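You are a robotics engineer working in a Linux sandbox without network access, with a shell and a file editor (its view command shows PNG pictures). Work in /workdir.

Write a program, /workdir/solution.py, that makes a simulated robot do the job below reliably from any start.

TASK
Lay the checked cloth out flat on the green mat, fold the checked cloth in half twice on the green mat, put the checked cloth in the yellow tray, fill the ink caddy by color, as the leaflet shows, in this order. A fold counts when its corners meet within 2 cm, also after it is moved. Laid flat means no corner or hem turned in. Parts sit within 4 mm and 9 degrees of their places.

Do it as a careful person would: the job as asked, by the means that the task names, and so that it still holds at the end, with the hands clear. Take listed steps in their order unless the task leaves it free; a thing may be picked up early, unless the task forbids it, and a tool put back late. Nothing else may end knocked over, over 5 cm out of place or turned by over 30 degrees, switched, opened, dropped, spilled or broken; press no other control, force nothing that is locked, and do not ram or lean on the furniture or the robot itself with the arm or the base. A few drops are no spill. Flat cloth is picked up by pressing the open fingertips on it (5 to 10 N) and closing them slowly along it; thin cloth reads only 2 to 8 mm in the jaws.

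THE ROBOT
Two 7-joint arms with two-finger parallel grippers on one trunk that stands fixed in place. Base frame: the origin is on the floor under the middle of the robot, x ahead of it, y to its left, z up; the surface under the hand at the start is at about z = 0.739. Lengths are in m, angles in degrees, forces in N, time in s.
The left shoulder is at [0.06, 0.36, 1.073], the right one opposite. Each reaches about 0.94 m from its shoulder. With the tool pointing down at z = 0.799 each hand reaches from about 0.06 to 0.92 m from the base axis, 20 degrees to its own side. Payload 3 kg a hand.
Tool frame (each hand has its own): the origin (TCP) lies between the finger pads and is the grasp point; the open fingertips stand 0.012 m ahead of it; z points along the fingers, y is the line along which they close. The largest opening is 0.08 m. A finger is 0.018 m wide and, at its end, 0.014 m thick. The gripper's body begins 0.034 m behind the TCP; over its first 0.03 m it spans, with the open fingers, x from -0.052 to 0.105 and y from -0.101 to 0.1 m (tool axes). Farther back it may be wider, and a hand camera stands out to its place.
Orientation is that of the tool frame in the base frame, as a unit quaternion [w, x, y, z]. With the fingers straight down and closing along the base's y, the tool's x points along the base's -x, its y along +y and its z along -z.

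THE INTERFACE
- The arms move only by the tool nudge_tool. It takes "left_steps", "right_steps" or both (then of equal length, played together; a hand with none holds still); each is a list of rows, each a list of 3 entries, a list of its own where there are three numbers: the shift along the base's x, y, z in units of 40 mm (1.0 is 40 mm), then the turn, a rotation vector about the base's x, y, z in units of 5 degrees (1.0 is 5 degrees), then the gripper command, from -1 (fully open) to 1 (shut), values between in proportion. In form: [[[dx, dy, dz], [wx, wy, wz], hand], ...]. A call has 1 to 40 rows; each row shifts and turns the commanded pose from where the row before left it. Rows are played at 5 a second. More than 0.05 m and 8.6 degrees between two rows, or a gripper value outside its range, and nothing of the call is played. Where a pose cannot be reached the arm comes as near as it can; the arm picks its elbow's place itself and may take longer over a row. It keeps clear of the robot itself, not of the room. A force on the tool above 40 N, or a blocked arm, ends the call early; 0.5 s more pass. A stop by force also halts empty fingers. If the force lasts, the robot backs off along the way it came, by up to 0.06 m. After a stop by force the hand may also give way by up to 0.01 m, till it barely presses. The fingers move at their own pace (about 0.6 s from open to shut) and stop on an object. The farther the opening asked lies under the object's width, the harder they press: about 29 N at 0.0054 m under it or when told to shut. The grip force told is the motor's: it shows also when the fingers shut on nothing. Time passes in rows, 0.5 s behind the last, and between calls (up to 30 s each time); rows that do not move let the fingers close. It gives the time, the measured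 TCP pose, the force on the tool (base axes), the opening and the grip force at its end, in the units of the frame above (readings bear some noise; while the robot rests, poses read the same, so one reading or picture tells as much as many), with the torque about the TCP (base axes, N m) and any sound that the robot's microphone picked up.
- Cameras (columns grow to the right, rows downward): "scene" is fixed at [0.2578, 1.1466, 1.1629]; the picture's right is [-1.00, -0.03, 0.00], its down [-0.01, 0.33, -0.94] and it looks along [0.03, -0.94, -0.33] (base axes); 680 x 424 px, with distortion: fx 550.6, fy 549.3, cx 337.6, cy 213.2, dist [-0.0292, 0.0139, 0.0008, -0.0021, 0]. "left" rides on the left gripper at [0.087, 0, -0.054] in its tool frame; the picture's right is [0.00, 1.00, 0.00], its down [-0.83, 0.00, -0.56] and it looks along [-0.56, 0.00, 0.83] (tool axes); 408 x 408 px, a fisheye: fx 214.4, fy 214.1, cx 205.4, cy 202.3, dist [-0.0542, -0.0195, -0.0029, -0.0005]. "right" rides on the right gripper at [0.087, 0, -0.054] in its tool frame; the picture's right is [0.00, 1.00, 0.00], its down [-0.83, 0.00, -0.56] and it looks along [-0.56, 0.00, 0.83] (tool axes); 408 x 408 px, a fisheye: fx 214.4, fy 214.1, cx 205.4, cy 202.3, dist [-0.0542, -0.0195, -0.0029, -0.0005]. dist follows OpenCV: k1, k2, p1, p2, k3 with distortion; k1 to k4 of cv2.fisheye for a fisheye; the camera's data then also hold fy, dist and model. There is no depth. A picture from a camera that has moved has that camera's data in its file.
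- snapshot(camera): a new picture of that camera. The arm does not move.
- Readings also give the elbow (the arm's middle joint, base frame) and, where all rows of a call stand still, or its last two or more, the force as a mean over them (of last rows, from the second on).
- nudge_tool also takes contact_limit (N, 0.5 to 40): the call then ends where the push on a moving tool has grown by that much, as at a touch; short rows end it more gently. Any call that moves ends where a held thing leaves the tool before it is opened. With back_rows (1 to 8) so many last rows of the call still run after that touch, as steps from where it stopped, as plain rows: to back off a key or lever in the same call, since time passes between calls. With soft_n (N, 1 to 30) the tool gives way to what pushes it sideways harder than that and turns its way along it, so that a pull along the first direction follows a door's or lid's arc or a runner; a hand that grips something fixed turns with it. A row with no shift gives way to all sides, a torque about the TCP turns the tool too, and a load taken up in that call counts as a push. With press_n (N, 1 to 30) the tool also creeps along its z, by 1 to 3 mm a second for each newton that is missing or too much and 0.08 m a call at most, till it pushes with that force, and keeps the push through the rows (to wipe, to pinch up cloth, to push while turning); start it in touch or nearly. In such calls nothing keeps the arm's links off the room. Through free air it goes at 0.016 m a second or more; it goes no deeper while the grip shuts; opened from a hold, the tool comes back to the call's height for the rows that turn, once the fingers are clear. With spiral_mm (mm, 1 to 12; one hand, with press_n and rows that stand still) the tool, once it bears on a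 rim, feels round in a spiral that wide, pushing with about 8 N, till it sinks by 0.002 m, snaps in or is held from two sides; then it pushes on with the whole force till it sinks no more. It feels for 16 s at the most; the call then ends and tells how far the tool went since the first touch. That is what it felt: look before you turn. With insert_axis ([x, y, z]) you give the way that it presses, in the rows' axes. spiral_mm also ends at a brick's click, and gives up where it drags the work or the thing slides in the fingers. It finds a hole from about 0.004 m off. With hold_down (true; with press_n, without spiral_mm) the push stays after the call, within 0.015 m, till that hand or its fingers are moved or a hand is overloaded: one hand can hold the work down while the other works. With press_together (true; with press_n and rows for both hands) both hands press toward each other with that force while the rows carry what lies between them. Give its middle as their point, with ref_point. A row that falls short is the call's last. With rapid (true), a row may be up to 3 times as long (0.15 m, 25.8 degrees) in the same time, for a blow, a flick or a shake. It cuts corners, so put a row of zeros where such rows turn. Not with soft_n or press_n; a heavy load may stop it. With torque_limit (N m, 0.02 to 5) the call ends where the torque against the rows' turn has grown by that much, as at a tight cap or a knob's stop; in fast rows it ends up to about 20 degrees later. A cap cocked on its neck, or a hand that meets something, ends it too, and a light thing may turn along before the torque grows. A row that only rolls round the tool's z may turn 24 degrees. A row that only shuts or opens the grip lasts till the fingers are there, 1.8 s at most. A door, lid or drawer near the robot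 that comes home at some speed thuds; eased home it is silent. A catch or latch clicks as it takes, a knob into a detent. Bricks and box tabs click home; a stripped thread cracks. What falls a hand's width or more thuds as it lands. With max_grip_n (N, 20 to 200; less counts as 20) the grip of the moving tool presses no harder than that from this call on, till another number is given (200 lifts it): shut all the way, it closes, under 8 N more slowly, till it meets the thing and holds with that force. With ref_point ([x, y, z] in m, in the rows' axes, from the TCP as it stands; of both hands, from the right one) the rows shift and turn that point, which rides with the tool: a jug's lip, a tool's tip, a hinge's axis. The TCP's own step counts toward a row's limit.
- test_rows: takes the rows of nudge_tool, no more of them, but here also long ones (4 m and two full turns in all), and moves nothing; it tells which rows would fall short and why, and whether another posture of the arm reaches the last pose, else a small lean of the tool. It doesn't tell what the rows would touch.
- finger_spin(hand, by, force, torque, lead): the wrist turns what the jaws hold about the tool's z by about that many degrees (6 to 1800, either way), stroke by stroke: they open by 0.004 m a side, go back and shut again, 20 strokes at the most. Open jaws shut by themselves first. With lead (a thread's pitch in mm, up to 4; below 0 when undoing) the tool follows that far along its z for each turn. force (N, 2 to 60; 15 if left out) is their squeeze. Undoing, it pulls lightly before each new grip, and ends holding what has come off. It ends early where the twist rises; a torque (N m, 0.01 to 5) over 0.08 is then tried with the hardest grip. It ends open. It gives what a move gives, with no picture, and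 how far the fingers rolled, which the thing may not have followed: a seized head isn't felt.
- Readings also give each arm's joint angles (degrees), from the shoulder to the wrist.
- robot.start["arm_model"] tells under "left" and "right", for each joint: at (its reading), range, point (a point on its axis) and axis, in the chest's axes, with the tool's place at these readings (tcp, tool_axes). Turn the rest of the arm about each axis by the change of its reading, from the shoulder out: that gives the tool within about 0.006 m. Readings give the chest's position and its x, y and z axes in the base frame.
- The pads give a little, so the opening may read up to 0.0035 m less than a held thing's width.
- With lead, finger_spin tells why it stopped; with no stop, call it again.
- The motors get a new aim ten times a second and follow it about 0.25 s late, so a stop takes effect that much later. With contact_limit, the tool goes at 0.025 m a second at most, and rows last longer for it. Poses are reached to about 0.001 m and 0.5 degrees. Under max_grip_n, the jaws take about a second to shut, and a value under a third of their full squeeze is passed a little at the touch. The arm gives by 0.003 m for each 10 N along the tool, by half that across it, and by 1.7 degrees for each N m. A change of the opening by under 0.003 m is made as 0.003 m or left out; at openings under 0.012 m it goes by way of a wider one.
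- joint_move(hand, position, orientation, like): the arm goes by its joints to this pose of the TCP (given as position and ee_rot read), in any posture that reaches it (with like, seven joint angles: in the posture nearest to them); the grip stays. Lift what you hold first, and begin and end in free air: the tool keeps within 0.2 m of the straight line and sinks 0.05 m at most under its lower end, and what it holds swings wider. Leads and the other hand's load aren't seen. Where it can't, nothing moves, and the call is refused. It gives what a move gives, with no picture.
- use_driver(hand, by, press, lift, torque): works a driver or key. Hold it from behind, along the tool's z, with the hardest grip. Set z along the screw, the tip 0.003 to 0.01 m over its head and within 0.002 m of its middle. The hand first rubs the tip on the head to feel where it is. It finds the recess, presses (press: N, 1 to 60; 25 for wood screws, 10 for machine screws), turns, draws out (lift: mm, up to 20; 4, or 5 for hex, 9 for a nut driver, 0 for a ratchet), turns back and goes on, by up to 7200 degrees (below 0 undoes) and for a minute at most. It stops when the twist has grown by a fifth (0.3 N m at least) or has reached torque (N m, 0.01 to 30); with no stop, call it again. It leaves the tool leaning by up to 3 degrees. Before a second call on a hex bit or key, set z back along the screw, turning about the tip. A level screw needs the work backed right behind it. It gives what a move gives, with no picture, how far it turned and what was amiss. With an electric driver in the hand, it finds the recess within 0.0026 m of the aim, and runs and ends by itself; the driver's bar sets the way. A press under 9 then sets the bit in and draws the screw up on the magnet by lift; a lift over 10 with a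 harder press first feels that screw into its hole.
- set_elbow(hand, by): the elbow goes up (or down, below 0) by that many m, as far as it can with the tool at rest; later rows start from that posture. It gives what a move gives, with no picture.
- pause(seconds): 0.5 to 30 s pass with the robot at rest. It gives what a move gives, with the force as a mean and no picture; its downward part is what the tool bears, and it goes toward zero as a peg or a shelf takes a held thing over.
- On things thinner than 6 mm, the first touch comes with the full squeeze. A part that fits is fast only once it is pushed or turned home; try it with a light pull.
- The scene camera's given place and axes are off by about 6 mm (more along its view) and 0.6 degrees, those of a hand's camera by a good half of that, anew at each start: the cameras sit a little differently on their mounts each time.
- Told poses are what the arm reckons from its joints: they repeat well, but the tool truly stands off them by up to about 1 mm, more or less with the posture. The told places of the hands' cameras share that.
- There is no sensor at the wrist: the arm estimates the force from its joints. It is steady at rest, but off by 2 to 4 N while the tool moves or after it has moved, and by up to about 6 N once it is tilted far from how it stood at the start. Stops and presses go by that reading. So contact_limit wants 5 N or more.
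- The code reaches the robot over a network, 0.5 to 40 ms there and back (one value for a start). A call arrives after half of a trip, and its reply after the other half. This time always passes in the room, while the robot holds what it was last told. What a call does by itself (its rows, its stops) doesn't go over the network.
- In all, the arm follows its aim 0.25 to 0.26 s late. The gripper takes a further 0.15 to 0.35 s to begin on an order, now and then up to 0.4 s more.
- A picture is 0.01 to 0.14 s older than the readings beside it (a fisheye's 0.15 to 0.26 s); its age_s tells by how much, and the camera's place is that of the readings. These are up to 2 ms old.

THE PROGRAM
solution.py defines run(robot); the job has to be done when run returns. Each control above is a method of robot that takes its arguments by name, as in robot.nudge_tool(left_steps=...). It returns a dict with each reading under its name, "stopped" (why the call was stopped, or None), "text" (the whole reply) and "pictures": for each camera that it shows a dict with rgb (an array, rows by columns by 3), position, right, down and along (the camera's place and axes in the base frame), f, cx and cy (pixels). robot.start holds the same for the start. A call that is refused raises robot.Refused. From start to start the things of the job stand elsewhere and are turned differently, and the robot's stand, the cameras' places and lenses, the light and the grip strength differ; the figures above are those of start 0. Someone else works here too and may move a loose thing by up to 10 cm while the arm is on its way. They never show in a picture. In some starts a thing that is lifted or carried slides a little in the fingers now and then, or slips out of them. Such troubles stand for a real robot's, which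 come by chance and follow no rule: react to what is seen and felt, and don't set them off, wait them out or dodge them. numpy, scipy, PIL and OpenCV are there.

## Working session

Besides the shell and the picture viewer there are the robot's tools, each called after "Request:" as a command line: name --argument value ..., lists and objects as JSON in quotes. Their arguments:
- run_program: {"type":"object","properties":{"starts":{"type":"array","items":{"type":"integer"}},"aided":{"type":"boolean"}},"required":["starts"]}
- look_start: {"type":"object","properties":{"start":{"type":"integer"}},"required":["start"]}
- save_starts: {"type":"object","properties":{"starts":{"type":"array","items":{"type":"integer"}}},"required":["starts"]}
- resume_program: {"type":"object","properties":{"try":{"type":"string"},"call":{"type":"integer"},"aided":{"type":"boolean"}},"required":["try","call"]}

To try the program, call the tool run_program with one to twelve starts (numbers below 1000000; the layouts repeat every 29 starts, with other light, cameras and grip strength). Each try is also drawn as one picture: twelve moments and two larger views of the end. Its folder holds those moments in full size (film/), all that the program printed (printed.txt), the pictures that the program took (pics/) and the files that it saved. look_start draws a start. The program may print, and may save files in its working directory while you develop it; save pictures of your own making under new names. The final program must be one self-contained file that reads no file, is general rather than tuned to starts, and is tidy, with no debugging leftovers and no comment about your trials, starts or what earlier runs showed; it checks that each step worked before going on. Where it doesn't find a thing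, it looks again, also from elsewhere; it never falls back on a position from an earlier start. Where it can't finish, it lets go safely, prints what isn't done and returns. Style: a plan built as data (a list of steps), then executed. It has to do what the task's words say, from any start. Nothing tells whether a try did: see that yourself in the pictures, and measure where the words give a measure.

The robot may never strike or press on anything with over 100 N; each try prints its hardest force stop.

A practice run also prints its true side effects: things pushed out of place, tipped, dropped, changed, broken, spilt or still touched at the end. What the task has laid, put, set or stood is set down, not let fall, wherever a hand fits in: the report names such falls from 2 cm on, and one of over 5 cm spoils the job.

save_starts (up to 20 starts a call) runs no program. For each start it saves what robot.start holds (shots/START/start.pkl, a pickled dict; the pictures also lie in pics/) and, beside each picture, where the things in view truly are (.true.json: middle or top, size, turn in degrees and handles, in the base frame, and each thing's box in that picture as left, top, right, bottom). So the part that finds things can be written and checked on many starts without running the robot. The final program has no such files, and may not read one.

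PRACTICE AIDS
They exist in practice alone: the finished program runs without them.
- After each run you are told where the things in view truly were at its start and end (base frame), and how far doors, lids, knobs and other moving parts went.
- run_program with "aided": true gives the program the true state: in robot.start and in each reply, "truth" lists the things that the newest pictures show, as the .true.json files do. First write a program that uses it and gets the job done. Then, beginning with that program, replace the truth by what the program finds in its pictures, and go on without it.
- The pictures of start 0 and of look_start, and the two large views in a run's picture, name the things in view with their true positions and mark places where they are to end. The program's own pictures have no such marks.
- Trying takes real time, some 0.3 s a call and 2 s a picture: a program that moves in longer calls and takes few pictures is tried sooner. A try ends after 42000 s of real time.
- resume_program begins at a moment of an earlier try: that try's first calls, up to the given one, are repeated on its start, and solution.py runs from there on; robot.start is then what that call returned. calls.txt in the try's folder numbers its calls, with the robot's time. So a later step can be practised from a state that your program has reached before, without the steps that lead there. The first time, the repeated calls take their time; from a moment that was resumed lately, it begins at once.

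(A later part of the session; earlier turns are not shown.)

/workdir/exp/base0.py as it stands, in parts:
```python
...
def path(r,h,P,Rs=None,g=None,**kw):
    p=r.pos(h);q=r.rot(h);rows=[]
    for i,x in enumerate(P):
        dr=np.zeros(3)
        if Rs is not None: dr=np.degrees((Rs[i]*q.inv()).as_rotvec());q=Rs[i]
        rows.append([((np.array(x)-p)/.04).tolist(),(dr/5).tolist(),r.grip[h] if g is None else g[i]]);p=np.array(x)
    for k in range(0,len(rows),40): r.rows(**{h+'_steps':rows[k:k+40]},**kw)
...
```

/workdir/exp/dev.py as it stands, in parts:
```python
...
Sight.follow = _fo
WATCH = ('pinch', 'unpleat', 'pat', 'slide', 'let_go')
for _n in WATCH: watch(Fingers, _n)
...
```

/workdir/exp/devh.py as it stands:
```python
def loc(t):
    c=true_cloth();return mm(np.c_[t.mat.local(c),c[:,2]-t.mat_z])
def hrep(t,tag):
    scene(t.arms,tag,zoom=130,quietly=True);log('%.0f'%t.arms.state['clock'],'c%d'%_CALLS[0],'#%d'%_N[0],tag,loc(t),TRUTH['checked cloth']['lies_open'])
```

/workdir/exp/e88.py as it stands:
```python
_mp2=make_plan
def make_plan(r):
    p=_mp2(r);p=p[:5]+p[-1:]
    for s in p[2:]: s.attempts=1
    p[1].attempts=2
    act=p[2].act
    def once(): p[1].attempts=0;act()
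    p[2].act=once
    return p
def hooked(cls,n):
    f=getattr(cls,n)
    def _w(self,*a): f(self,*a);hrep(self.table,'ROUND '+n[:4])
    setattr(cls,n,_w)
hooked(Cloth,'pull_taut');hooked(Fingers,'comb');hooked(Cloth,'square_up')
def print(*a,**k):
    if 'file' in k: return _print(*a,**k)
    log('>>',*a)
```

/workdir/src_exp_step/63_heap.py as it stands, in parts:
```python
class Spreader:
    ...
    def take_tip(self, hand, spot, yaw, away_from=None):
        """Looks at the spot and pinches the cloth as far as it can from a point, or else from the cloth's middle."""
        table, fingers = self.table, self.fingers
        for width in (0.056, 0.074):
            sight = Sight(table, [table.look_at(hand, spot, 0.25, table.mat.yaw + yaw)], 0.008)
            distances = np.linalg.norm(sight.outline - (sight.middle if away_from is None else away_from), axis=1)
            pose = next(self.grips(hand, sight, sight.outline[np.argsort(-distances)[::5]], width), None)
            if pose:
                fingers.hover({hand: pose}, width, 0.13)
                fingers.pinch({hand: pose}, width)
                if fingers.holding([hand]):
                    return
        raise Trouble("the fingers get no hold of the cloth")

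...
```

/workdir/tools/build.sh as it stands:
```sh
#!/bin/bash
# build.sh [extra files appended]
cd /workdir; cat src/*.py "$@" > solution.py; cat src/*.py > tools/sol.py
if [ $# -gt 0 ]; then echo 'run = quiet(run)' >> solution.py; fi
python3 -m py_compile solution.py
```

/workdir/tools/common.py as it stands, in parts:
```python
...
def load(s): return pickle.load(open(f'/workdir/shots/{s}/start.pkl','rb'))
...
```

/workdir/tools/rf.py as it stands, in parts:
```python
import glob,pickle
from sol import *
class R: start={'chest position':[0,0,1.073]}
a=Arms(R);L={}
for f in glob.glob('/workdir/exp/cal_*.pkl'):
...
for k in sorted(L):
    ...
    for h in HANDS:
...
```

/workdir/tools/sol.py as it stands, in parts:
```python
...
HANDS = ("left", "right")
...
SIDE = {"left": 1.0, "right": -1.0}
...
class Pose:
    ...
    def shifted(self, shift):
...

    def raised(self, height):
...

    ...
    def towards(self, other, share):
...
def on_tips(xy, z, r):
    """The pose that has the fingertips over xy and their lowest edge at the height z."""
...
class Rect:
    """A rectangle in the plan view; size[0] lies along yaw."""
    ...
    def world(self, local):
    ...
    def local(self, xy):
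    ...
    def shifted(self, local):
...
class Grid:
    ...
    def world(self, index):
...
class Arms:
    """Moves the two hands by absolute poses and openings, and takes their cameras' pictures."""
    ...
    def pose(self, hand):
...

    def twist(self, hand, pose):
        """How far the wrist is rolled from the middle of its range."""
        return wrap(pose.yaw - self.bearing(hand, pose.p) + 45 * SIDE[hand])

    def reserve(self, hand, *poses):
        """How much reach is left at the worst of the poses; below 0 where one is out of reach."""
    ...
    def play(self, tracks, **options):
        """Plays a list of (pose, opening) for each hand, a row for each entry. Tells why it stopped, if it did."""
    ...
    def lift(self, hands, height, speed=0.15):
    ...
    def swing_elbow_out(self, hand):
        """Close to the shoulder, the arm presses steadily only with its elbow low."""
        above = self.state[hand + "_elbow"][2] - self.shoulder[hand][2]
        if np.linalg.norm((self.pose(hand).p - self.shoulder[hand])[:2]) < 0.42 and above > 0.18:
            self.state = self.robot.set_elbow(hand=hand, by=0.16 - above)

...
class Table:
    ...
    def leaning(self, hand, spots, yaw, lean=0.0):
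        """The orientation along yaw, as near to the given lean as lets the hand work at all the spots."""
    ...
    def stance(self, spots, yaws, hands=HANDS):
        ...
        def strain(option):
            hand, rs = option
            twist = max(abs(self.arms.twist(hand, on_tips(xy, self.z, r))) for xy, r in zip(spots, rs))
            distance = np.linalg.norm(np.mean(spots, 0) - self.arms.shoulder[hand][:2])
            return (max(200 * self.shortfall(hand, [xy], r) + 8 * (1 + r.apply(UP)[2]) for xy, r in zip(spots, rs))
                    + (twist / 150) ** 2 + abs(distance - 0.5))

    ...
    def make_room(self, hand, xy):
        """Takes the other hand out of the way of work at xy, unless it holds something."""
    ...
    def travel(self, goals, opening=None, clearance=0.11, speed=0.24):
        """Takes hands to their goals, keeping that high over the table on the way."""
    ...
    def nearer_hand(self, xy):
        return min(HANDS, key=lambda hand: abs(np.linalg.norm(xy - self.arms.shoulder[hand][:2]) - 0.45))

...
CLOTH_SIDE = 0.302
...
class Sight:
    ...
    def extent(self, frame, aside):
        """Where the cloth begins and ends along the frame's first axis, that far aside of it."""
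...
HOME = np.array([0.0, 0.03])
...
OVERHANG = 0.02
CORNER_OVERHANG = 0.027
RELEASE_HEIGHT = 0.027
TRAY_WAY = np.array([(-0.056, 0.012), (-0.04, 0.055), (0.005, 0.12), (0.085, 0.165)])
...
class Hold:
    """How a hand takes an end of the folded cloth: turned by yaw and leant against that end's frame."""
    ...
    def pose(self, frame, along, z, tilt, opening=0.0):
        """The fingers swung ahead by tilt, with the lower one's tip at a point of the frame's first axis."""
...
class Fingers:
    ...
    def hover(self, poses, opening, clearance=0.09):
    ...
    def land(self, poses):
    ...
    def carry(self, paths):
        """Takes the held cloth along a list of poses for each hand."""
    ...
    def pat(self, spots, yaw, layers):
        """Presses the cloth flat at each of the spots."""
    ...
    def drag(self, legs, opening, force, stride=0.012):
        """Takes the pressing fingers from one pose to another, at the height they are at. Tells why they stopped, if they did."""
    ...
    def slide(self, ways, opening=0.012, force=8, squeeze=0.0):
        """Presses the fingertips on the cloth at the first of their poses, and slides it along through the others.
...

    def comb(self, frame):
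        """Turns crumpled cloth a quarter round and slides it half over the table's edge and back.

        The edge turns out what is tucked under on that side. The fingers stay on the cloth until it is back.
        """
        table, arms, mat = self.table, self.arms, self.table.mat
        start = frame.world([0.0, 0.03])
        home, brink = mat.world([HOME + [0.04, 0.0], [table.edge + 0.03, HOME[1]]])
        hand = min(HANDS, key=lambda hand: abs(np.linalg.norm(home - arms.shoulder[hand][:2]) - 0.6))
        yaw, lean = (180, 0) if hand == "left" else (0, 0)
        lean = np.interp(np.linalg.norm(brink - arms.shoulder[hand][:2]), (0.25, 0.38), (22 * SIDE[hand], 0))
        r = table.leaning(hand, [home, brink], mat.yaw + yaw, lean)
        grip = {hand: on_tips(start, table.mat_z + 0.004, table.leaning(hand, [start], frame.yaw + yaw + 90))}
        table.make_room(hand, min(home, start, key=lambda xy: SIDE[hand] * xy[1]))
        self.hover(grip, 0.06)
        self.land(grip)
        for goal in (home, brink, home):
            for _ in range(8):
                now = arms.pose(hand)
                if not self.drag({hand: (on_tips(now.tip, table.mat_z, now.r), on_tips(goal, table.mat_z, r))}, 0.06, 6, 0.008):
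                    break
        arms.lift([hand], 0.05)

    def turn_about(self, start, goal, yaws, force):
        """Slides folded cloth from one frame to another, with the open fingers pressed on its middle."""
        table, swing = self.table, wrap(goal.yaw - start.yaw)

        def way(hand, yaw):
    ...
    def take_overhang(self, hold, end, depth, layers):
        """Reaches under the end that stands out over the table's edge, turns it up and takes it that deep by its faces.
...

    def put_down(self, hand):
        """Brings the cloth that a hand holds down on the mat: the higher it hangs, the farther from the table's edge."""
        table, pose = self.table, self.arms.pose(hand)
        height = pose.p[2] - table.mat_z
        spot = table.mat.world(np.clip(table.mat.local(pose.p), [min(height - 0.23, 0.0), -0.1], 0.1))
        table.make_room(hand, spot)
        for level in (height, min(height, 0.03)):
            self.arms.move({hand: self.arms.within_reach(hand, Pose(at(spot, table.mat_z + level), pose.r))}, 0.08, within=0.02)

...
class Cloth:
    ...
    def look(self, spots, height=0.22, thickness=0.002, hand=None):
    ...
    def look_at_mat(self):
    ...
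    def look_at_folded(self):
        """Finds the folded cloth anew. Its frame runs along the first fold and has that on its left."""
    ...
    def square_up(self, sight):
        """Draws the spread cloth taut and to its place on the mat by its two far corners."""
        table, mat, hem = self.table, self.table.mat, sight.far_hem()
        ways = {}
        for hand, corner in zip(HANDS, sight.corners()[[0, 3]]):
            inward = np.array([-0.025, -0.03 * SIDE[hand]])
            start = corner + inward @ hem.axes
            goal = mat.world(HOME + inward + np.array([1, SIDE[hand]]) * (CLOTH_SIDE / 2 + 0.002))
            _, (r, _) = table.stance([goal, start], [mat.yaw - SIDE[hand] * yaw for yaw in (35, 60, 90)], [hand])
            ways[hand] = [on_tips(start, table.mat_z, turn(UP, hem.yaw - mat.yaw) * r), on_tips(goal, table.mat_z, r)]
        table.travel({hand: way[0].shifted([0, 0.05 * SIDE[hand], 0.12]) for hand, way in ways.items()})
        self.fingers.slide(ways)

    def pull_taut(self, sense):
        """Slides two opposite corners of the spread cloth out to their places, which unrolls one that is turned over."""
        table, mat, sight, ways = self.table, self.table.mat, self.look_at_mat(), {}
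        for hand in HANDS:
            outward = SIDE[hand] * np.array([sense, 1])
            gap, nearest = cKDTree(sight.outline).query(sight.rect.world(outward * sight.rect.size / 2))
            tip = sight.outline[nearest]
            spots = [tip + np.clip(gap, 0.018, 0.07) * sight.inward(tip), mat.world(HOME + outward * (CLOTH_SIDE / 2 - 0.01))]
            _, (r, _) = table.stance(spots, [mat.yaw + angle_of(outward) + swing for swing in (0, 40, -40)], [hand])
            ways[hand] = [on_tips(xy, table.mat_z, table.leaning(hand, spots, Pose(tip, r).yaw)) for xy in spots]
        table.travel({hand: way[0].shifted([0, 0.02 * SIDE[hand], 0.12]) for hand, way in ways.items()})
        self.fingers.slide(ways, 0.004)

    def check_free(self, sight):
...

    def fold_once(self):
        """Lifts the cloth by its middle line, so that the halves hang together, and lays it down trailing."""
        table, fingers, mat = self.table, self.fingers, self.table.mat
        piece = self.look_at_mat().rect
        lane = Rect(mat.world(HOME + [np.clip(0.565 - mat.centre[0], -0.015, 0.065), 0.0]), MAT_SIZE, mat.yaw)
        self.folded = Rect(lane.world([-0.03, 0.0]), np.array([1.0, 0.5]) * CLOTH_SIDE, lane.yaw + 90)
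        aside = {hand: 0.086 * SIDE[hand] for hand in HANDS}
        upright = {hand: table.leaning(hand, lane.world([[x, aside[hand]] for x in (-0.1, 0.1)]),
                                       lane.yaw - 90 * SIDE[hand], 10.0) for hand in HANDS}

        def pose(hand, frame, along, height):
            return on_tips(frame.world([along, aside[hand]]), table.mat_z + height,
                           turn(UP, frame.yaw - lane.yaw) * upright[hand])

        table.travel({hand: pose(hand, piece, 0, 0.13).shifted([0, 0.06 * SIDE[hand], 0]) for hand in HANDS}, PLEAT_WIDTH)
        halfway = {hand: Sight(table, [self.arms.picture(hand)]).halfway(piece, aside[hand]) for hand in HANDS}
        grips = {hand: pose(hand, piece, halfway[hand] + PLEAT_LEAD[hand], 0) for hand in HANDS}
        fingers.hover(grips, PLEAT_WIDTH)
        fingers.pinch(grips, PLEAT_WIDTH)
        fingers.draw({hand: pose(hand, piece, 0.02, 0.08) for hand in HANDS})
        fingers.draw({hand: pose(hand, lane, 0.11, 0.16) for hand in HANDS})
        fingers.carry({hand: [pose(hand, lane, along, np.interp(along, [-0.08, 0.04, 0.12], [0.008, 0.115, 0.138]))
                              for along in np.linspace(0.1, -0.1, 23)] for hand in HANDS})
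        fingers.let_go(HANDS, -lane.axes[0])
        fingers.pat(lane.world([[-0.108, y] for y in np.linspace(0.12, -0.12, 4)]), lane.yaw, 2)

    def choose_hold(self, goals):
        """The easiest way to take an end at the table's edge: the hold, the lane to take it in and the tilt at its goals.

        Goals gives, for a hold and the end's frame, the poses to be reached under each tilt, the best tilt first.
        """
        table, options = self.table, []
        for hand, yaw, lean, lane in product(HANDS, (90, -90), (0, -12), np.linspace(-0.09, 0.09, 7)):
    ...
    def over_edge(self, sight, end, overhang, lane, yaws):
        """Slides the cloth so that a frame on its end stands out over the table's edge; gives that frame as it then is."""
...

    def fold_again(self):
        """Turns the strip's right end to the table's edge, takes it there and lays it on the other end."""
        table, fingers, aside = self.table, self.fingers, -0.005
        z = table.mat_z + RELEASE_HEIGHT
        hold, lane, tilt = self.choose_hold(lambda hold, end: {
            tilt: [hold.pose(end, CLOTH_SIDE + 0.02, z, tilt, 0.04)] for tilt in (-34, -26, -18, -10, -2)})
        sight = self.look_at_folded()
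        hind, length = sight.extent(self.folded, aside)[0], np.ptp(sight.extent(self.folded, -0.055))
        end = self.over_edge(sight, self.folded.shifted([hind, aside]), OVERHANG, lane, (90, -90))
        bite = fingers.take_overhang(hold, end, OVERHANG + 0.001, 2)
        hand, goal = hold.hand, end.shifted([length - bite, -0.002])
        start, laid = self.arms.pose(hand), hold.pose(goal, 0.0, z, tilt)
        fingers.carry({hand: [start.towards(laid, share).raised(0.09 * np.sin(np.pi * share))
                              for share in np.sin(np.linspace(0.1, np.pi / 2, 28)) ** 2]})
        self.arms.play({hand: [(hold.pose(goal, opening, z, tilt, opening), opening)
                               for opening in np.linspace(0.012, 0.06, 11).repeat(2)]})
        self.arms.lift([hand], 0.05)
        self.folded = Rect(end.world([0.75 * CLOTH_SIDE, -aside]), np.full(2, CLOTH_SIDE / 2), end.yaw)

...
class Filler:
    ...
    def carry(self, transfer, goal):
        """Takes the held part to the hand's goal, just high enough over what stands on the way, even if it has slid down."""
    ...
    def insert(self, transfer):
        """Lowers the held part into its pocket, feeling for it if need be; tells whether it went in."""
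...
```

```bash
cd /workdir && cat src/50_sight.py; cat runs/168_start33/log.txt | cut -c1-200 | head -60
```

```text
# ---------------------------------------------------------------- seeing the cloth and the tray

CLOTH_SIDE = 0.302
CLOTH_THICKNESS = 0.0011
CHECK_PERIOD = CLOTH_SIDE / 12
TRAY_SIDE = 0.195
TRAY_RIM = 0.028
TRAY_FLOOR = 0.004


def table_view(table, pictures, z, cell):
    """The mat and the table to its left in the plan view, in true colours: grid, colours and what is in view."""
    mat = table.mat
    grid = Grid(Rect(mat.world([0.125, 0.22]), np.array([0.65, 0.96]), mat.yaw), cell)
    rgb, seen = plan_view(pictures, grid, z)
    return grid, without_cast(rgb, seen & (mat.inset(grid.xy) < -0.01)), seen


def tray_in(table, picture):
    """The tray's rim, fitted to those of its edges that nothing covers; None where too little of it shows."""
    grid, rgb, seen = table_view(table, [picture], table.z + TRAY_RIM, 0.002)
    patches = grid.patches(grid.opened(grid.closed(seen & (yellowness(rgb) > 0.1), 0.004), 0.004), 0.3 * TRAY_SIDE ** 2)
    if not patches:
        return None
    outline = grid.outline(patches[0])
    covered = grid.grown(~seen, 0.006) | grid.grown(grid.opened(redness(rgb) > 0.2, 0.002), 0.022)
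    edges = outline[grid.read(covered, outline) < 0.5]
    box = Rect.around(outline)

    def placed(v):
        return Rect(box.centre + v[:2] / 1000, np.full(2, TRAY_SIDE), box.yaw + v[2])

    def misses(v):
        return 1000 * np.r_[placed(v).inset(edges), np.minimum(placed(v).inset(outline), 0)]

    tray = placed(least_squares(misses, np.zeros(3), loss="soft_l1").x)
    return tray if np.sum(np.abs(tray.inset(edges)) < 0.005) * grid.cell > 1.5 * TRAY_SIDE else None


class Sight:
    """The cloth as the pictures show it in the plan view."""

    def __init__(self, table, pictures, height=0.002):
        grid, rgb, seen = table_view(table, pictures, table.mat_z + height, 0.0015)
        self.grid = grid
        yellow = grid.opened(seen & (yellowness(rgb) > 0.1), 0.006)
        laundry = grid.opened(seen & (blueness(rgb) > 0.1) & (table.mat.inset(grid.xy) < -0.005), 0.004)
        laundry = ndimage.binary_fill_holes(laundry)
        self.red = red = np.where(seen, redness(rgb), 0.0)
        checks = grid.opened(red > 0.2, 0.002)
        checked = grid.closed((red > 0.07) & grid.grown(checks, 0.012), 0.014)
        inset = table.mat.inset(grid.xy)
        mask = seen & (greenness(rgb) < 0.1) & (checked | (inset > 0.005)) & ~yellow & ~laundry
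        patches = grid.patches(grid.opened(mask, 0.003) & grid.grown(checks, 0.03), 0.003)
        if not patches:
            raise Trouble("the cloth is not to be seen")
        self.mask = ndimage.binary_fill_holes(patches[0])
        self.area = grid.area(self.mask)
        self.middle = grid.xy[self.mask].mean(0)
        self.outline = grid.outline(self.mask)
        self.edges = self.outline[grid.read(grid.grown(seen, -0.005), self.outline) > 0.5]
        self.at_laundry = self.outline[grid.read(grid.grown(laundry, 0.01), self.outline) > 0.5]
        self.rect = Rect.along(self.outline).seen_along(table.mat.yaw)

    def extent(self, frame, aside):
        """Where the cloth begins and ends along the frame's first axis, that far aside of it."""
        local = frame.local(self.outline)
        band = local[np.abs(local[:, 1] - aside) < 0.012, 0]
        if not (np.any(band < 0) and np.any(band > 0)):
            raise Trouble("the cloth does not lie as it should")
        return np.median(band[band < 0]), np.median(band[band > 0])

    def halfway(self, frame, aside):
        """The place along the frame's first axis that has as many checks before it as behind it."""
        begin, end = self.extent(frame, aside)
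        band = Grid(Rect(frame.world([(begin + end) / 2, aside]), np.array([end - begin - 0.004, CHECK_PERIOD]),
                         frame.yaw), 0.001)
        stripes = self.grid.read(self.red, band.xy).mean(1)
        along = frame.local(band.xy[:, 0])[:, 0]
        wave = (stripes - ndimage.gaussian_filter1d(stripes, 20)) * np.exp(-2j * np.pi * along / CHECK_PERIOD)
        phase = np.unwrap(np.angle(ndimage.gaussian_filter1d(wave, 14, mode="constant")))
        count = along / CHECK_PERIOD + phase / (2 * np.pi)
        stripe_edge = np.round(count[0] + count[-1] - 0.5) / 2 + 0.25
        return np.interp(stripe_edge, count, along)

    def corners(self):
        """The outline's outermost points towards the corners of its rectangle."""
        outward = np.sign(self.rect.local(self.rect.corners()))
        return self.outline[(self.rect.local(self.outline) @ outward.T).argmax(0)]

    def inward(self, tip):
        """The direction that leads into the cloth from a point of its outline."""
        xy = self.grid.xy[self.mask]
        return unit(xy[np.linalg.norm(xy - tip, axis=1) < 0.045].mean(0) - tip)

    def far_hem(self):
        """A frame between the two far corners, its first axis pointing away from the cloth."""
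        left, right = self.corners()[[0, 3]]
        return Rect((left + right) / 2, self.rect.size, angle_of(left - right) - 90)

    def corner_gaps(self):
        """How far the cloth stays from each corner of its rectangle."""
        return cKDTree(self.outline).query(self.rect.corners())[0]

    def follow(self, frame, outline):
        """Where a frame has gone, judged by a part of the outline that was seen with it before."""
        local, edges = frame.local(outline), cKDTree(self.edges)

        def moved(v):
            return Rect(frame.centre + v[:2] / 1000, frame.size, frame.yaw + v[2] / 2)

        def misses(v):
            return np.r_[edges.query(moved(v).world(local))[0] * 1000, 0.1 * v]

        v = np.zeros(3)
        for scale in (6.0, 1.5):
            v = least_squares(misses, v, loss="cauchy", f_scale=scale).x
        return moved(v)


survey Rect(centre=array([ 0.6111, -0.0377]), size=array([0.3688, 0.4088]), yaw=np.float64(6.533966793737137)) 0.7442 {'left': array([-0.0016,  0.0001, -0.0023,  0.0018,  0.0005, -0.0048]), 'right': a
>> Done: find the mat and the table's edge
   sight [12] at [-117,328] size [125,162] yaw 36.7 area 0.21 gaps [2,36,9,25]
83 c42 #13 ROUND comb [[135,-19,1],[-15,105,1],[-191,25,4],[1,-7,1]] 0.37
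   sight [14, 15] at [-21,32] size [289,127] yaw -14.6 area 0.37 gaps [34,53,3,37]
113 c56 #16 ROUND comb [[-25,-138,1],[74,48,1],[-118,130,1],[-149,-48,1]] 0.47
   sight [17, 18] at [-22,12] size [205,200] yaw -19.3 area 0.46 gaps [41,7,2,1]
144 c70 #19 ROUND comb [[-147,-29,7],[88,-44,1],[74,159,1],[-119,90,1]] 0.5
   sight [20, 21] at [-1,17] size [241,189] yaw 13.4 area 0.50 gaps [1,19,2,42]
177 c84 #22 ROUND comb [[-197,161,2],[-230,-76,-30],[37,-165,2],[96,127,1]] 0.89
   sight [23, 24] at [-51,0] size [276,275] yaw -7.9 area 0.82 gaps [5,2,33,21]
208 c98 #25 ROUND comb [[110,211,1],[-172,161,1],[-159,-101,1],[135,-90,1]] 0.92
   sight [26, 27] at [-19,36] size [287,284] yaw 3.5 area 0.91 gaps [0,4,10,3]
   sight [28, 29] at [-18,36] size [290,284] yaw 3.6 area 0.92 gaps [0,5,8,4]
231 c116 #30 slide 3.3 3.7 sides [296, 293, 290, 286] top 9 0.93
231 c117 #31 ROUND pull [[150,202,1],[-143,180,1],[-147,-110,1],[139,-95,1]] 0.93
   sight [32, 33] at [-2,37] size [289,287] yaw -0.5 area 0.93 gaps [10,2,3,12]
255 c133 #34 slide 3.3 4.1 sides [303, 298, 297, 300] top 7 0.99
255 c134 #35 ROUND pull [[152,184,1],[-147,178,1],[-146,-120,1],[155,-120,1]] 0.99
   sight [36, 37] at [2,26] size [298,300] yaw -0.1 area 0.99 gaps [5,1,1,1]
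279 c150 #38 slide 11.8 sides [302, 299, 297, 297] top 6 1.0
279 c151 #39 ROUND squa [[155,183,1],[-145,178,1],[-145,-120,1],[153,-120,1]] 1.0
   sight [40, 41] at [4,26] size [299,299] yaw -0.5 area 0.99 gaps [5,2,2,2]
>> Done: lay the cloth out flat on the mat
   sight [42, 43] at [3,26] size [298,298] yaw -0.6 area 0.99 gaps [5,2,2,2]
   sight [44] at [1,34] size [296,268] yaw -1.3 area 0.77 gaps [4,1,62,69]
   sight [45] at [4,18] size [298,274] yaw -1.0 area 0.79 gaps [22,70,1,1]
317 c175 #46 pinch 2.2 1.9 sides [300, 255, 297, 256] top 27 0.85
329 c181 #47 let_go HALF [[4,22,0],[29,28,1]] top 18 0.5
348 c188 #48 pat HALF [[4,22,0],[28,29,1]] top 14 0.51
   sight [49, 50] at [-58,22] size [150,287] yaw 1.8 area 0.48 gaps [1,8,3,15]
   sight [51, 52] at [-59,20] size [151,293] yaw 1.0 area 0.50 gaps [0,9,2,18]
>> Done: take the hands clear
>> Not done: lay the cloth out flat on the mat
>> Not done: fold the cloth in half
>> Not done: fold the cloth in half again
>> Not done: put the cloth in the tray
```

```bash
cd /workdir && cat tools/ed.py && cd tools && python3 rf.py | egrep '^( 4|15|20| 0| 6|27) ' ; cd ..; cat exp/e47.py exp/devc.py; grep -h "HALF\|ALL4\|bite" runs/165*/log.txt runs/168_start44/log.txt | cut -c1-150
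```

```text
def sub(f,a,b):
    f='/workdir/src/'+[x for x in __import__('os').listdir('/workdir/src') if x.startswith(f)][0] if len(f)==2 else f
    s=open(f).read(); assert s.count(a)==1,(f,a,s.count(a)); open(f,'w').write(s.replace(a,b))
def fn(f,name,new):
    """replace a def (method or function) by new text"""
    import re
    f='/workdir/src/'+[x for x in __import__('os').listdir('/workdir/src') if x.startswith(f)][0] if len(f)==2 else f
    s=open(f).read(); ms=list(re.finditer(r'^( *)def %s\(.*\n(?:(?:\1 +.*)?\n)*'%name,s,re.M)); assert len(ms)==1,(name,len(ms)); m=ms[0]
    tail=m.group(0)[len(m.group(0).rstrip('\n')):]
    open(f,'w').write(s[:m.start()]+(new.strip('\n')+tail if new.strip() else '')+s[m.end():])
 0 0.43  0.11  -1 |   - -34;   - -34;   - -34; d0.18 |  30 -34;  30 -34;  30 -34; d0.41
 4 0.61 -0.04   7 |  30 -34;  30 -26;  30 -34; d0.41 |  30 -26;  30 -18;  30 -26; d0.40
 6 0.51 -0.07  -1 |  19 -34;  30 -34;   - -34; d0.36 |   - -34;  14 -34;   - -34; d0.31
15 0.69 -0.10   4 |  30 -10;  30  -2;  30 -10; d0.51 |  30 -10;  30 -10;  30 -18; d0.44
20 0.47 -0.46   3 |  30   -;  30   -;  30  -2; d0.70 |   - -34;   - -34;   - -34; d0.28
27 0.50  0.00   4 |   - -34;  19 -34;   - -34; d0.31 |  14 -34;  30 -34;   - -34; d0.34
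_print=print
def print(*a,**k):
    if 'file' in k: return _print(*a,**k)
    log('>>',*a)
    if not a[0].startswith('Done'): _print(*a)
for _n in ('fold_again','stow'): watch(Cloth,_n)
PRESS=8
_ch=Cloth.choose_hold
def _c(self,*a):
    r=_ch(self,*a);log('   hold',r[0].hand,r[0].yaw,r[0].lean,'%.2f'%r[1],r[2]);return r
Cloth.choose_hold=_c
_to=Fingers.take_overhang
def _t(self,hold,*a):
    try: return _to(self,hold,*a)
    finally: self.arms.picture(hold.hand);log('   tilt %.0f'%np.degrees(np.arccos(-self.arms.pose(hold.hand).r.apply(UP)[2])))
Fingers.take_overhang=_t
def rep(a,tag):
    scene(a,tag,quietly=True);log('%.0f'%a.state['clock'],'c%d'%_CALLS[0],'#%d'%_N[0],tag,fold_report(),'top %.0f'%(1000*(TRUTH['checked cloth']['top_z']-a.tab.mat_z)))
def d_press(t,f,xy,yaw,force,rows=10,opening=0.0,floor=None,to=None,hands=HANDS):
    a=t.arms; floor=t.mat_z if floor is None else floor
    hand,rs=t.stance([xy]+([to] if to is not None else []),[yaw],hands); r=rs[0]
    t.make_room(hand,xy)
    p={hand:on_tips(xy,floor,r)}
    f.hover(p,opening);f.land(p)
    s=a.pose(hand); d=at(to-xy,0) if to is not None else np.zeros(3)
    a.play({hand:[(Pose(s.p+d*k,r),opening) for k in np.r_[0,np.linspace(0,1,rows)]]},press_n=force,insert_axis=[0,0,-1])
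    rep(a,'  down')
    a.lift([hand],0.04)
class _S:
    def smooth(self, start, end, floor, hands=HANDS):
        """Smooths the cloth from start to end, in strokes of one finger while the other holds it down."""
        ahead, length = unit(end - start), np.linalg.norm(end - start) - FINGER_THICKNESS
        strokes = int(np.ceil(length / FULL_OPENING))
        stride = length / strokes
        spots = [start + ahead * (FINGER_THICKNESS / 2 + stride * k) for k in range(strokes)]
        hand, rs = self.table.stance([xy + ahead * stride / 4 for xy in spots], [angle_of(ahead) + 90], hands)
        self.table.make_room(hand, min(start, end, key=lambda xy: SIDE[hand] * xy[1]))
        for xy, r in zip(spots, rs):
            pose = {hand: on_tips(xy, floor, r)}
            self.hover(pose, 0.002, 0.09 if xy is spots[0] else 0.0)
            self.land(pose)
            self.arms.play({hand: [(self.arms.pose(hand).shifted(at(ahead, 0) * opening / 2), opening)
                                   for opening in np.linspace(0.01, stride, 9)]}, press_n=PRESS, insert_axis=[0, 0, -1])
            self.arms.lift([hand], self.HOVER)

Fingers.smooth=_S.smooth
   bite 0.0415 -34
   bite 0.0395 -26
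706 c54 #13 open HALF [[-4,7,0],[-3,11,3]] top 17
723 c59 #14 pat HALF [[-5,7,0],[-6,11,2]] top 14 0.52
750 c75 #19 slide HALF [[7,4,0],[10,6,7]] top 14 0.51
771 c89 #21 take_overhang 2.9 HALF [[7,4,0],[14,5,6]] top 32 0.5
784 c94 #23 fold_again ALL4 9 [[0,-6,0],[-8,-5,-1],[-1,-1,-1]] x672 top 29 0.26
823 c113 #28 slide ALL4 9 [[-4,6,-1],[1,9,-1],[0,1,-1]] x382 top 28 0.28
843 c127 #30 take_overhang 4.1 ALL4 28 [[-4,6,9],[7,11,-16],[2,3,-6]] x393 top 46 0.26
864 c138 #33 stow ALL4 17 [[-8,-1,-2],[4,11,-3],[2,2,-3]] x589 top 32 0.27
329 c182 #47 let_go HALF [[5,18,-2],[18,25,0]] top 18 0.51
347 c189 #48 pat HALF [[5,18,-2],[19,24,-1]] top 14 0.51
```

```bash
cd /workdir/tools && ls ../runs/168_start33/ | grep snap04; ls ../runs/168_start44/ | grep snap04; sed -n 1,40p sn.py; cat hq.py
```

```text
snap040_r_look_at_mat.look.pkl
snap041_r_look_at_mat.look.pkl
snap042_r_look_at_mat.look.pkl
snap043_r_look_at_mat.look.pkl
snap044_l_once.fold_once.pkl
snap045_r_once.fold_once.pkl
snap046_s_pinch.pkl
snap047_s_let_go.pkl
snap048_s_pat.pkl
snap049_r_look_at_folded.look.pkl
snap040_r_look_at_mat.look.pkl
snap041_r_look_at_mat.look.pkl
snap042_r_look_at_mat.look.pkl
snap043_r_look_at_mat.look.pkl
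snap044_l_once.fold_once.pkl
snap045_r_once.fold_once.pkl
snap046_s_pinch.pkl
snap047_s_let_go.pkl
snap048_s_pat.pkl
snap049_r_look_at_folded.look.pkl
import sys
from common import *
# usage: sn.py [-s size] [-c cols] run[,n,n-m..] ...
args=sys.argv[1:];size=300;cols=4
while args[0].startswith('-'):
    if args[0]=='-s': size=int(args[1])
    if args[0]=='-c': cols=int(args[1])
    args=args[2:]
ims=[]
for run in args:
  run,*sel=run.split(',')
  S=set()
  for s in sel:
    a,*b=s.split('-');S|=set(range(int(a),int(b[0] if b else a)+1))
  for n,o in snaps(run):
    if S and int(n.split('_')[0]) not in S: continue
    im=pic(o)['rgb']
    if im.shape[1]>500:
        c=o.get('focus')
        if c is None: im=im[80:340,130:390]
        else:
            u,v=project(pic(o),c).astype(int);r=o.get('zoom',110);u=np.clip(u,r,680-r);v=np.clip(v,r,424-r);im=im[v-r:v+r,u-r:u+r]
    else: im=im[::-1,::-1]
    ims.append(lab(cv2.resize(im,(size,size),interpolation=cv2.INTER_AREA if im.shape[0]>size else cv2.INTER_CUBIC),n[:size//10]))
save('a',grid(ims,cols))
import sys
from t4 import *
ims=[]
for run,*ks in [a.split(',') for a in sys.argv[2:]]:
  for k in ks:
    f=glob.glob(f'/workdir/runs/{run}/snap{int(k):03d}*')[0];o=pickle.load(open(f,'rb'))
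    p=P(o);t=TB(o);s=Sight(t,[p],0.006);w=max(s.rect.size.max()*1.25,0.28)
    g=Grid(Rect(s.rect.centre,np.array([w,w]),t.mat.yaw),w/380)
    rgb,seen=plan_view([p],g,t.mat_z+0.004);rgb=np.clip(rgb,0,255).astype(np.uint8)[::-1,::-1].copy()
    T={x['name']:x for x in o['truth']};C=np.array(T['checked cloth']['own_corners'])
    for i,q in enumerate(np.array(g.shape)-1-g.index(C)):
        cv2.circle(rgb,(int(q[1]),int(q[0])),3,(0,0,255),-1);cv2.putText(rgb,'%d'%i,(int(q[1])+4,int(q[0])),0,0.6,(0,0,255),2)
    ims.append(lab(cv2.resize(rgb,(380,380)),run[9:]+' #'+k))
save('a',grid(ims,int(sys.argv[1])))
```

```bash
cd /workdir/tools && ls -d ../runs/15[12]* | head -3; ls ../runs/151_*/ | grep -m3 fold_once; python3 hq.py 3 168_start33,43,49,50 168_start44,43,49,50
```

```text
../runs/151_start301
../runs/151_start302
../runs/151_start303
snap022_l_attempt.fold_once.pkl
snap023_r_attempt.fold_once.pkl
snap022_l_attempt.fold_once.pkl
```

View /workdir/v/a.png

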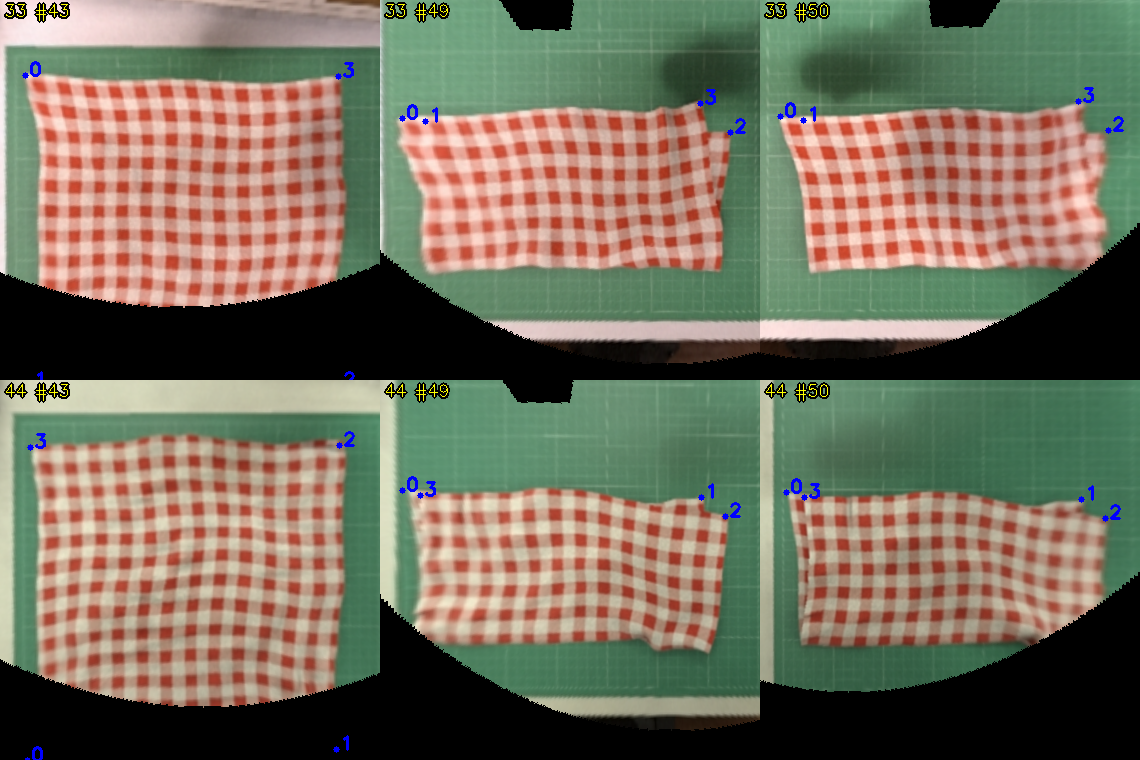

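```bash
cd /workdir && cp -r src src_bak_1130 && cat > /tmp/e1.py <<'EOF'
import sys
sys.path.insert(0,'tools'); from ed import *
fn('60','unpleat','')
sub('60','''    def put_down(self, hand):''','''    def lay_over(self, lays, layers):
        """Carries each held end over in an arc to its goal, where it has its tilt, and draws the opening fingers off it."""
        arms, z = self.arms, self.table.mat_z + RELEASE_HEIGHT[layers]
        self.carry({hold.hand: [arms.pose(hold.hand).towards(hold.pose(goal, 0.0, z, tilt), share).raised(0.09 * np.sin(np.pi * share))
                                for share in np.sin(np.linspace(0.1, np.pi / 2, 28)) ** 2] for hold, goal, tilt in lays})
        arms.play({hold.hand: [(hold.pose(goal, opening, z, tilt, opening), opening)
                               for opening in np.linspace(0.012, 0.06, 11).repeat(2)] for hold, goal, tilt in lays})
        arms.lift([hold.hand for hold, _, _ in lays], 0.05)

    def put_down(self, hand):''')
sub('60','RELEASE_HEIGHT = 0.027','RELEASE_HEIGHT = {1: 0.023, 2: 0.027}\nRELEASE_TILTS = (-34, -26, -18, -10, -2)')
fn('66','fold_again','''
    def fold_again(self):
        """Turns the strip's right end to the table's edge, takes it there and lays it on the other end."""
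        z, aside = self.table.mat_z + RELEASE_HEIGHT[2], -0.005
        hold, lane, tilt = self.choose_hold(lambda hold, end: {
            tilt: [hold.pose(end, CLOTH_SIDE + 0.02, z, tilt, 0.04)] for tilt in RELEASE_TILTS})
        sight = self.look_at_folded()
        hind, length = sight.extent(self.folded, aside)[0], np.ptp(sight.extent(self.folded, -0.055))
        end = self.over_edge(sight, self.folded.shifted([hind, aside]), OVERHANG, lane, (90, -90))
        bite = self.fingers.take_overhang(hold, end, OVERHANG + 0.001, 2)
        self.fingers.lay_over([(hold, end.shifted([length - bite, -0.002]), tilt)], 2)
        self.folded = Rect(end.world([0.75 * CLOTH_SIDE, -aside]), np.full(2, CLOTH_SIDE / 2), end.yaw)
''')
sub('66','''    def fold_once(self):
''','''    def fold_once(self):
        """Creased cloth does not hang straight: it is folded by its corners, if both hands can take them at the table's edge."""
        lane = self.table.mat.shifted([self.table.edge - OVERHANG, HOME[1]])
        holds = [Hold(hand, -90 * SIDE[hand], 0) for hand in HANDS]
        takes = {hold.hand: hold.pose(lane.shifted([0.0, 0.12 * SIDE[hold.hand]]), 0.0, self.table.z, 30) for hold in holds}
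        if self.creased and all(self.arms.reserve(hand, pose.raised(0.1)) > 0.01 for hand, pose in takes.items()):
            self.fold_by_corners(lane, holds)
        else:
            self.fold_by_middle()

    def fold_by_corners(self, lane, holds):
        """Slides the near hem out over the table's edge, takes its two corners there and lays them on the far ones."""
        table, fingers, inset = self.table, self.fingers, 0.03
        sight, ways, lays = self.look_at_mat(), {}, []
        for hand, corner in zip(HANDS, sight.corners()[[1, 2]]):
            inward = np.array([0.06, -0.025 * SIDE[hand]])
            spots = [corner + inward @ sight.rect.axes, lane.world(inward + [0.0, SIDE[hand] * (CLOTH_SIDE / 2 + 0.002)])]
            ways[hand] = [on_tips(xy, table.mat_z, table.leaning(hand, spots, lane.yaw - 90 * SIDE[hand])) for xy in spots]
        fingers.slide_together(ways)
        self.folded = Rect(lane.world([0.75 * CLOTH_SIDE, 0.0]), np.array([1.0, 0.5]) * CLOTH_SIDE, lane.yaw + 90)
        corners = self.look(lane.world([[0.08, 0.0], [0.22, 0.0]]), 0.27).corners()
        for hold, near, far in zip(holds, lane.local(corners[[1, 2]]), lane.local(corners[[0, 3]])):
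            inward = np.array([0.0, -inset * SIDE[hold.hand]])
            bite = fingers.take_overhang(hold, lane.shifted(inward + [0.0, near[1]]), OVERHANG + 0.001, 1)
            goal = lane.shifted(inward + far - [bite, 0.0])
            lays.append((hold, goal, max(RELEASE_TILTS, key=lambda tilt: min(
                self.arms.reserve(hold.hand, hold.pose(goal, 0.06, table.mat_z + RELEASE_HEIGHT[1], tilt, 0.06)), 0.01))))
        fingers.lay_over(lays, 1)
        fingers.pat(lane.world([[CLOTH_SIDE / 2 + 0.008, y] for y in np.linspace(0.12, -0.12, 4)]), lane.yaw, 2)

    def fold_by_middle(self):
''')
sub('60','''    def comb(self, frame):''','''    def slide_together(self, ways, opening=0.012):
        """Slides the cloth with both hands, which come down to it each from its own side."""
        self.table.travel({hand: way[0].shifted([0, 0.035 * SIDE[hand], 0.12]) for hand, way in ways.items()})
        self.slide(ways, opening)

    def comb(self, frame):''')
sub('66','''        table.travel({hand: way[0].shifted([0, 0.05 * SIDE[hand], 0.12]) for hand, way in ways.items()})
        self.fingers.slide(ways)
''','''        self.fingers.slide_together(ways)
''')
sub('66','''        table.travel({hand: way[0].shifted([0, 0.02 * SIDE[hand], 0.12]) for hand, way in ways.items()})
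        self.fingers.slide(ways, 0.004)
''','''        self.fingers.slide_together(ways, 0.004, 0.02)
''')
sub('60','''ways, opening=0.012):
        """Slides the cloth with both hands, which come down to it each from its own side."""
        self.table.travel({hand: way[0].shifted([0, 0.035 * SIDE[hand], 0.12])''','''ways, opening=0.012, aside=0.05):
        """Slides the cloth with both hands, which come down to it each from its own side."""
        self.table.travel({hand: way[0].shifted([0, aside * SIDE[hand], 0.12])''')
fn('60','comb','''
    def comb(self, frame):
        """Turns crumpled cloth a quarter round and slides it half over the table's edge and back.

        The edge turns out what is tucked under on that side. The fingers stay on the cloth until it is back.
        Close to the shoulder they tend to stick, so they go slowly there.
        """
        table, arms, mat = self.table, self.arms, self.table.mat
        start = frame.world([0.0, 0.03])
        hand = min(HANDS, key=lambda hand: abs(arms.distance(hand, mat.world(HOME)) - 0.57))
        home, brink = max((mat.world([[0.04, lane], [table.edge + 0.03, lane]]) for lane in (HOME[1], -0.05)),
                          key=lambda ends: min(arms.distance(hand, ends[1]), 0.35))
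        stride = np.interp(arms.distance(hand, brink), (0.33, 0.4), (0.003, 0.008))
        yaw = 90 + 90 * SIDE[hand]
        r = table.leaning(hand, [home, brink], mat.yaw + yaw)
        grip = {hand: on_tips(start, table.mat_z + 0.004, table.leaning(hand, [start], frame.yaw + yaw + 90))}
        table.make_room(hand, min(home, start, key=lambda xy: SIDE[hand] * xy[1]))
        self.hover(grip, 0.06)
        self.land(grip)
        for goal, pace in ((home, 0.008), (brink, 0.008), (home, stride)):
            for _ in range(4):
                now = arms.pose(hand)
                if not self.drag({hand: (on_tips(now.tip, table.mat_z, now.r), on_tips(goal, table.mat_z, r))}, 0.06, 6, pace):
                    break
                pace = 0.003
        arms.lift([hand], 0.05)
''')
sub('30','''    def twist(self, hand, pose):''','''    def distance(self, hand, xy):
        return np.linalg.norm(np.asarray(xy)[:2] - self.shoulder[hand][:2])

    def twist(self, hand, pose):''')
sub('30','np.linalg.norm((self.pose(hand).p - self.shoulder[hand])[:2]) < 0.42','self.distance(hand, self.pose(hand).p) < 0.42')
sub('40','''            distance = np.linalg.norm(np.mean(spots, 0) - self.arms.shoulder[hand][:2])
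''','')
sub('40','abs(distance - 0.5))','abs(self.arms.distance(hand, np.mean(spots, 0)) - 0.5))')
sub('40','abs(np.linalg.norm(xy - self.arms.shoulder[hand][:2]) - 0.45)','abs(self.arms.distance(hand, xy) - 0.45)')
EOF
python3 /tmp/e1.py && grep -n "shoulder\[" src/[5-9]*.py; tools/build.sh exp/dev.py exp/devh.py exp/devc.py exp/e47.py exp/e88.py; sed -i "s/WATCH = ('pinch', 'unpleat', 'pat'/WATCH = ('pinch', 'lay_over', 'pat'/" exp/dev.py;  tools/build.sh exp/dev.py exp/devh.py exp/devc.py exp/e47.py exp/e88.py
cd tools; cat > rf2.py <<'EOF'
import glob,pickle
from sol import *
class R: start={'chest position':[0,0,1.073]}
a=Arms(R);L={}
for f in glob.glob('/workdir/exp/cal_*.pkl'):
    c,s,y,z,_=pickle.load(open(f,'rb'));L[int(f.split('_')[-1][:-4])%29]=(Rect(c,s,y),z)
for k in sorted(L):
    m,z=L[k];lane=m.shifted([-0.2245,0.03]);holds=[Hold(h,-90*SIDE[h],0) for h in HANDS]
    print(k,'%.2f %.2f'%tuple(m.centre),['%.3f'%a.reserve(h.hand,h.pose(lane.shifted([0,0.12*SIDE[h.hand]]),0,z+0.1,30)) for h in holds],['%.3f'%a.reserve(h.hand,h.pose(lane.shifted([0,0.12*SIDE[h.hand]]),0.32,z+0.023,-2,0.06)) for h in holds])
EOF
python3 rf2.py
```

```text
src/80_caddy.py:327:        return spots[np.argmin(np.abs(np.linalg.norm(spots - self.arms.shoulder[self.hand][:2], axis=1) - 0.52)
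0 0.43 0.11 ['-0.177', '0.068'] ['0.147', '0.208']
1 0.49 0.15 ['-0.148', '0.106'] ['0.191', '0.128']
2 0.65 0.00 ['0.035', '0.055'] ['0.114', '0.062']
3 0.69 -0.09 ['0.106', '0.052'] ['0.010', '0.082']
4 0.61 -0.04 ['0.036', '-0.002'] ['0.141', '0.116']
5 0.45 -0.01 ['-0.105', '-0.022'] ['0.216', '0.203']
6 0.51 -0.07 ['-0.018', '-0.073'] ['0.197', '0.233']
7 0.72 -0.02 ['0.087', '0.108'] ['0.018', '0.034']
8 0.49 0.04 ['-0.107', '0.002'] ['0.212', '0.193']
9 0.58 0.13 ['-0.088', '0.120'] ['0.193', '0.079']
10 0.50 0.15 ['-0.157', '0.098'] ['0.192', '0.121']
11 0.56 0.06 ['-0.073', '0.060'] ['0.197', '0.131']
12 0.54 0.10 ['-0.110', '0.094'] ['0.222', '0.132']
13 0.60 0.01 ['-0.021', '0.059'] ['0.128', '0.130']
14 0.56 0.05 ['-0.061', '0.026'] ['0.219', '0.123']
15 0.69 -0.10 ['0.123', '0.032'] ['0.039', '0.067']
16 0.64 0.02 ['0.005', '0.074'] ['0.110', '0.081']
17 0.55 0.17 ['-0.117', '0.139'] ['0.232', '0.079']
18 0.49 -0.02 ['-0.078', '-0.029'] ['0.231', '0.238']
19 0.49 0.06 ['-0.130', '0.030'] ['0.212', '0.202']
20 0.47 -0.46 ['0.109', '-0.092'] ['-0.019', '0.206']
21 0.69 -0.04 ['0.087', '0.062'] ['0.066', '0.044']
22 0.64 -0.01 ['0.016', '0.060'] ['0.097', '0.099']
23 0.66 0.00 ['0.030', '0.081'] ['0.080', '0.076']
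24 0.58 0.16 ['-0.090', '0.157'] ['0.196', '0.062']
25 0.54 0.12 ['-0.109', '0.113'] ['0.217', '0.123']
26 0.55 0.12 ['-0.112', '0.073'] ['0.233', '0.103']
27 0.50 0.00 ['-0.063', '-0.035'] ['0.230', '0.200']
28 0.68 -0.00 ['0.051', '0.082'] ['0.072', '0.048']
```

```bash
cd /workdir && cat > /tmp/e2.py <<'EOF'
import sys
sys.path.insert(0,'tools'); from ed import *
fn('66','fold_once','''
    def fold_once(self):
        """Creased cloth does not hang straight: it is folded by its corners, if both arms have room to take them."""
        lane = self.table.mat.shifted([self.table.edge - OVERHANG, HOME[1]])
        if self.creased and all(self.arms.distance(hand, lane.world([0.0, 0.12 * SIDE[hand]])) > 0.37 for hand in HANDS):
            self.fold_by_corners(lane)
        else:
            self.fold_by_middle()
''')
sub('66','def fold_by_corners(self, lane, holds):','def fold_by_corners(self, lane):')
sub('66','''        for hold, near, far in zip(holds, lane.local(corners[[1, 2]]), lane.local(corners[[0, 3]])):
            inward = np.array([0.0, -inset * SIDE[hold.hand]])
''','''        for hand, near, far in zip(HANDS, lane.local(corners[[1, 2]]), lane.local(corners[[0, 3]])):
            hold, inward = Hold(hand, -90 * SIDE[hand], 0), np.array([0.0, -0.03 * SIDE[hand]])
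''')
sub('66','table, fingers, inset = self.table, self.fingers, 0.03\n        sight, ways, lays','table, fingers = self.table, self.fingers\n        sight, ways, lays')
sub('66','self.arms.reserve(hold.hand, hold.pose(goal, 0.06','self.arms.reserve(hand, hold.pose(goal, 0.06')
EOF
python3 /tmp/e2.py; tools/build.sh exp/dev.py exp/devh.py exp/devc.py exp/e47.py exp/e88.py
```

```text
(no output)
```

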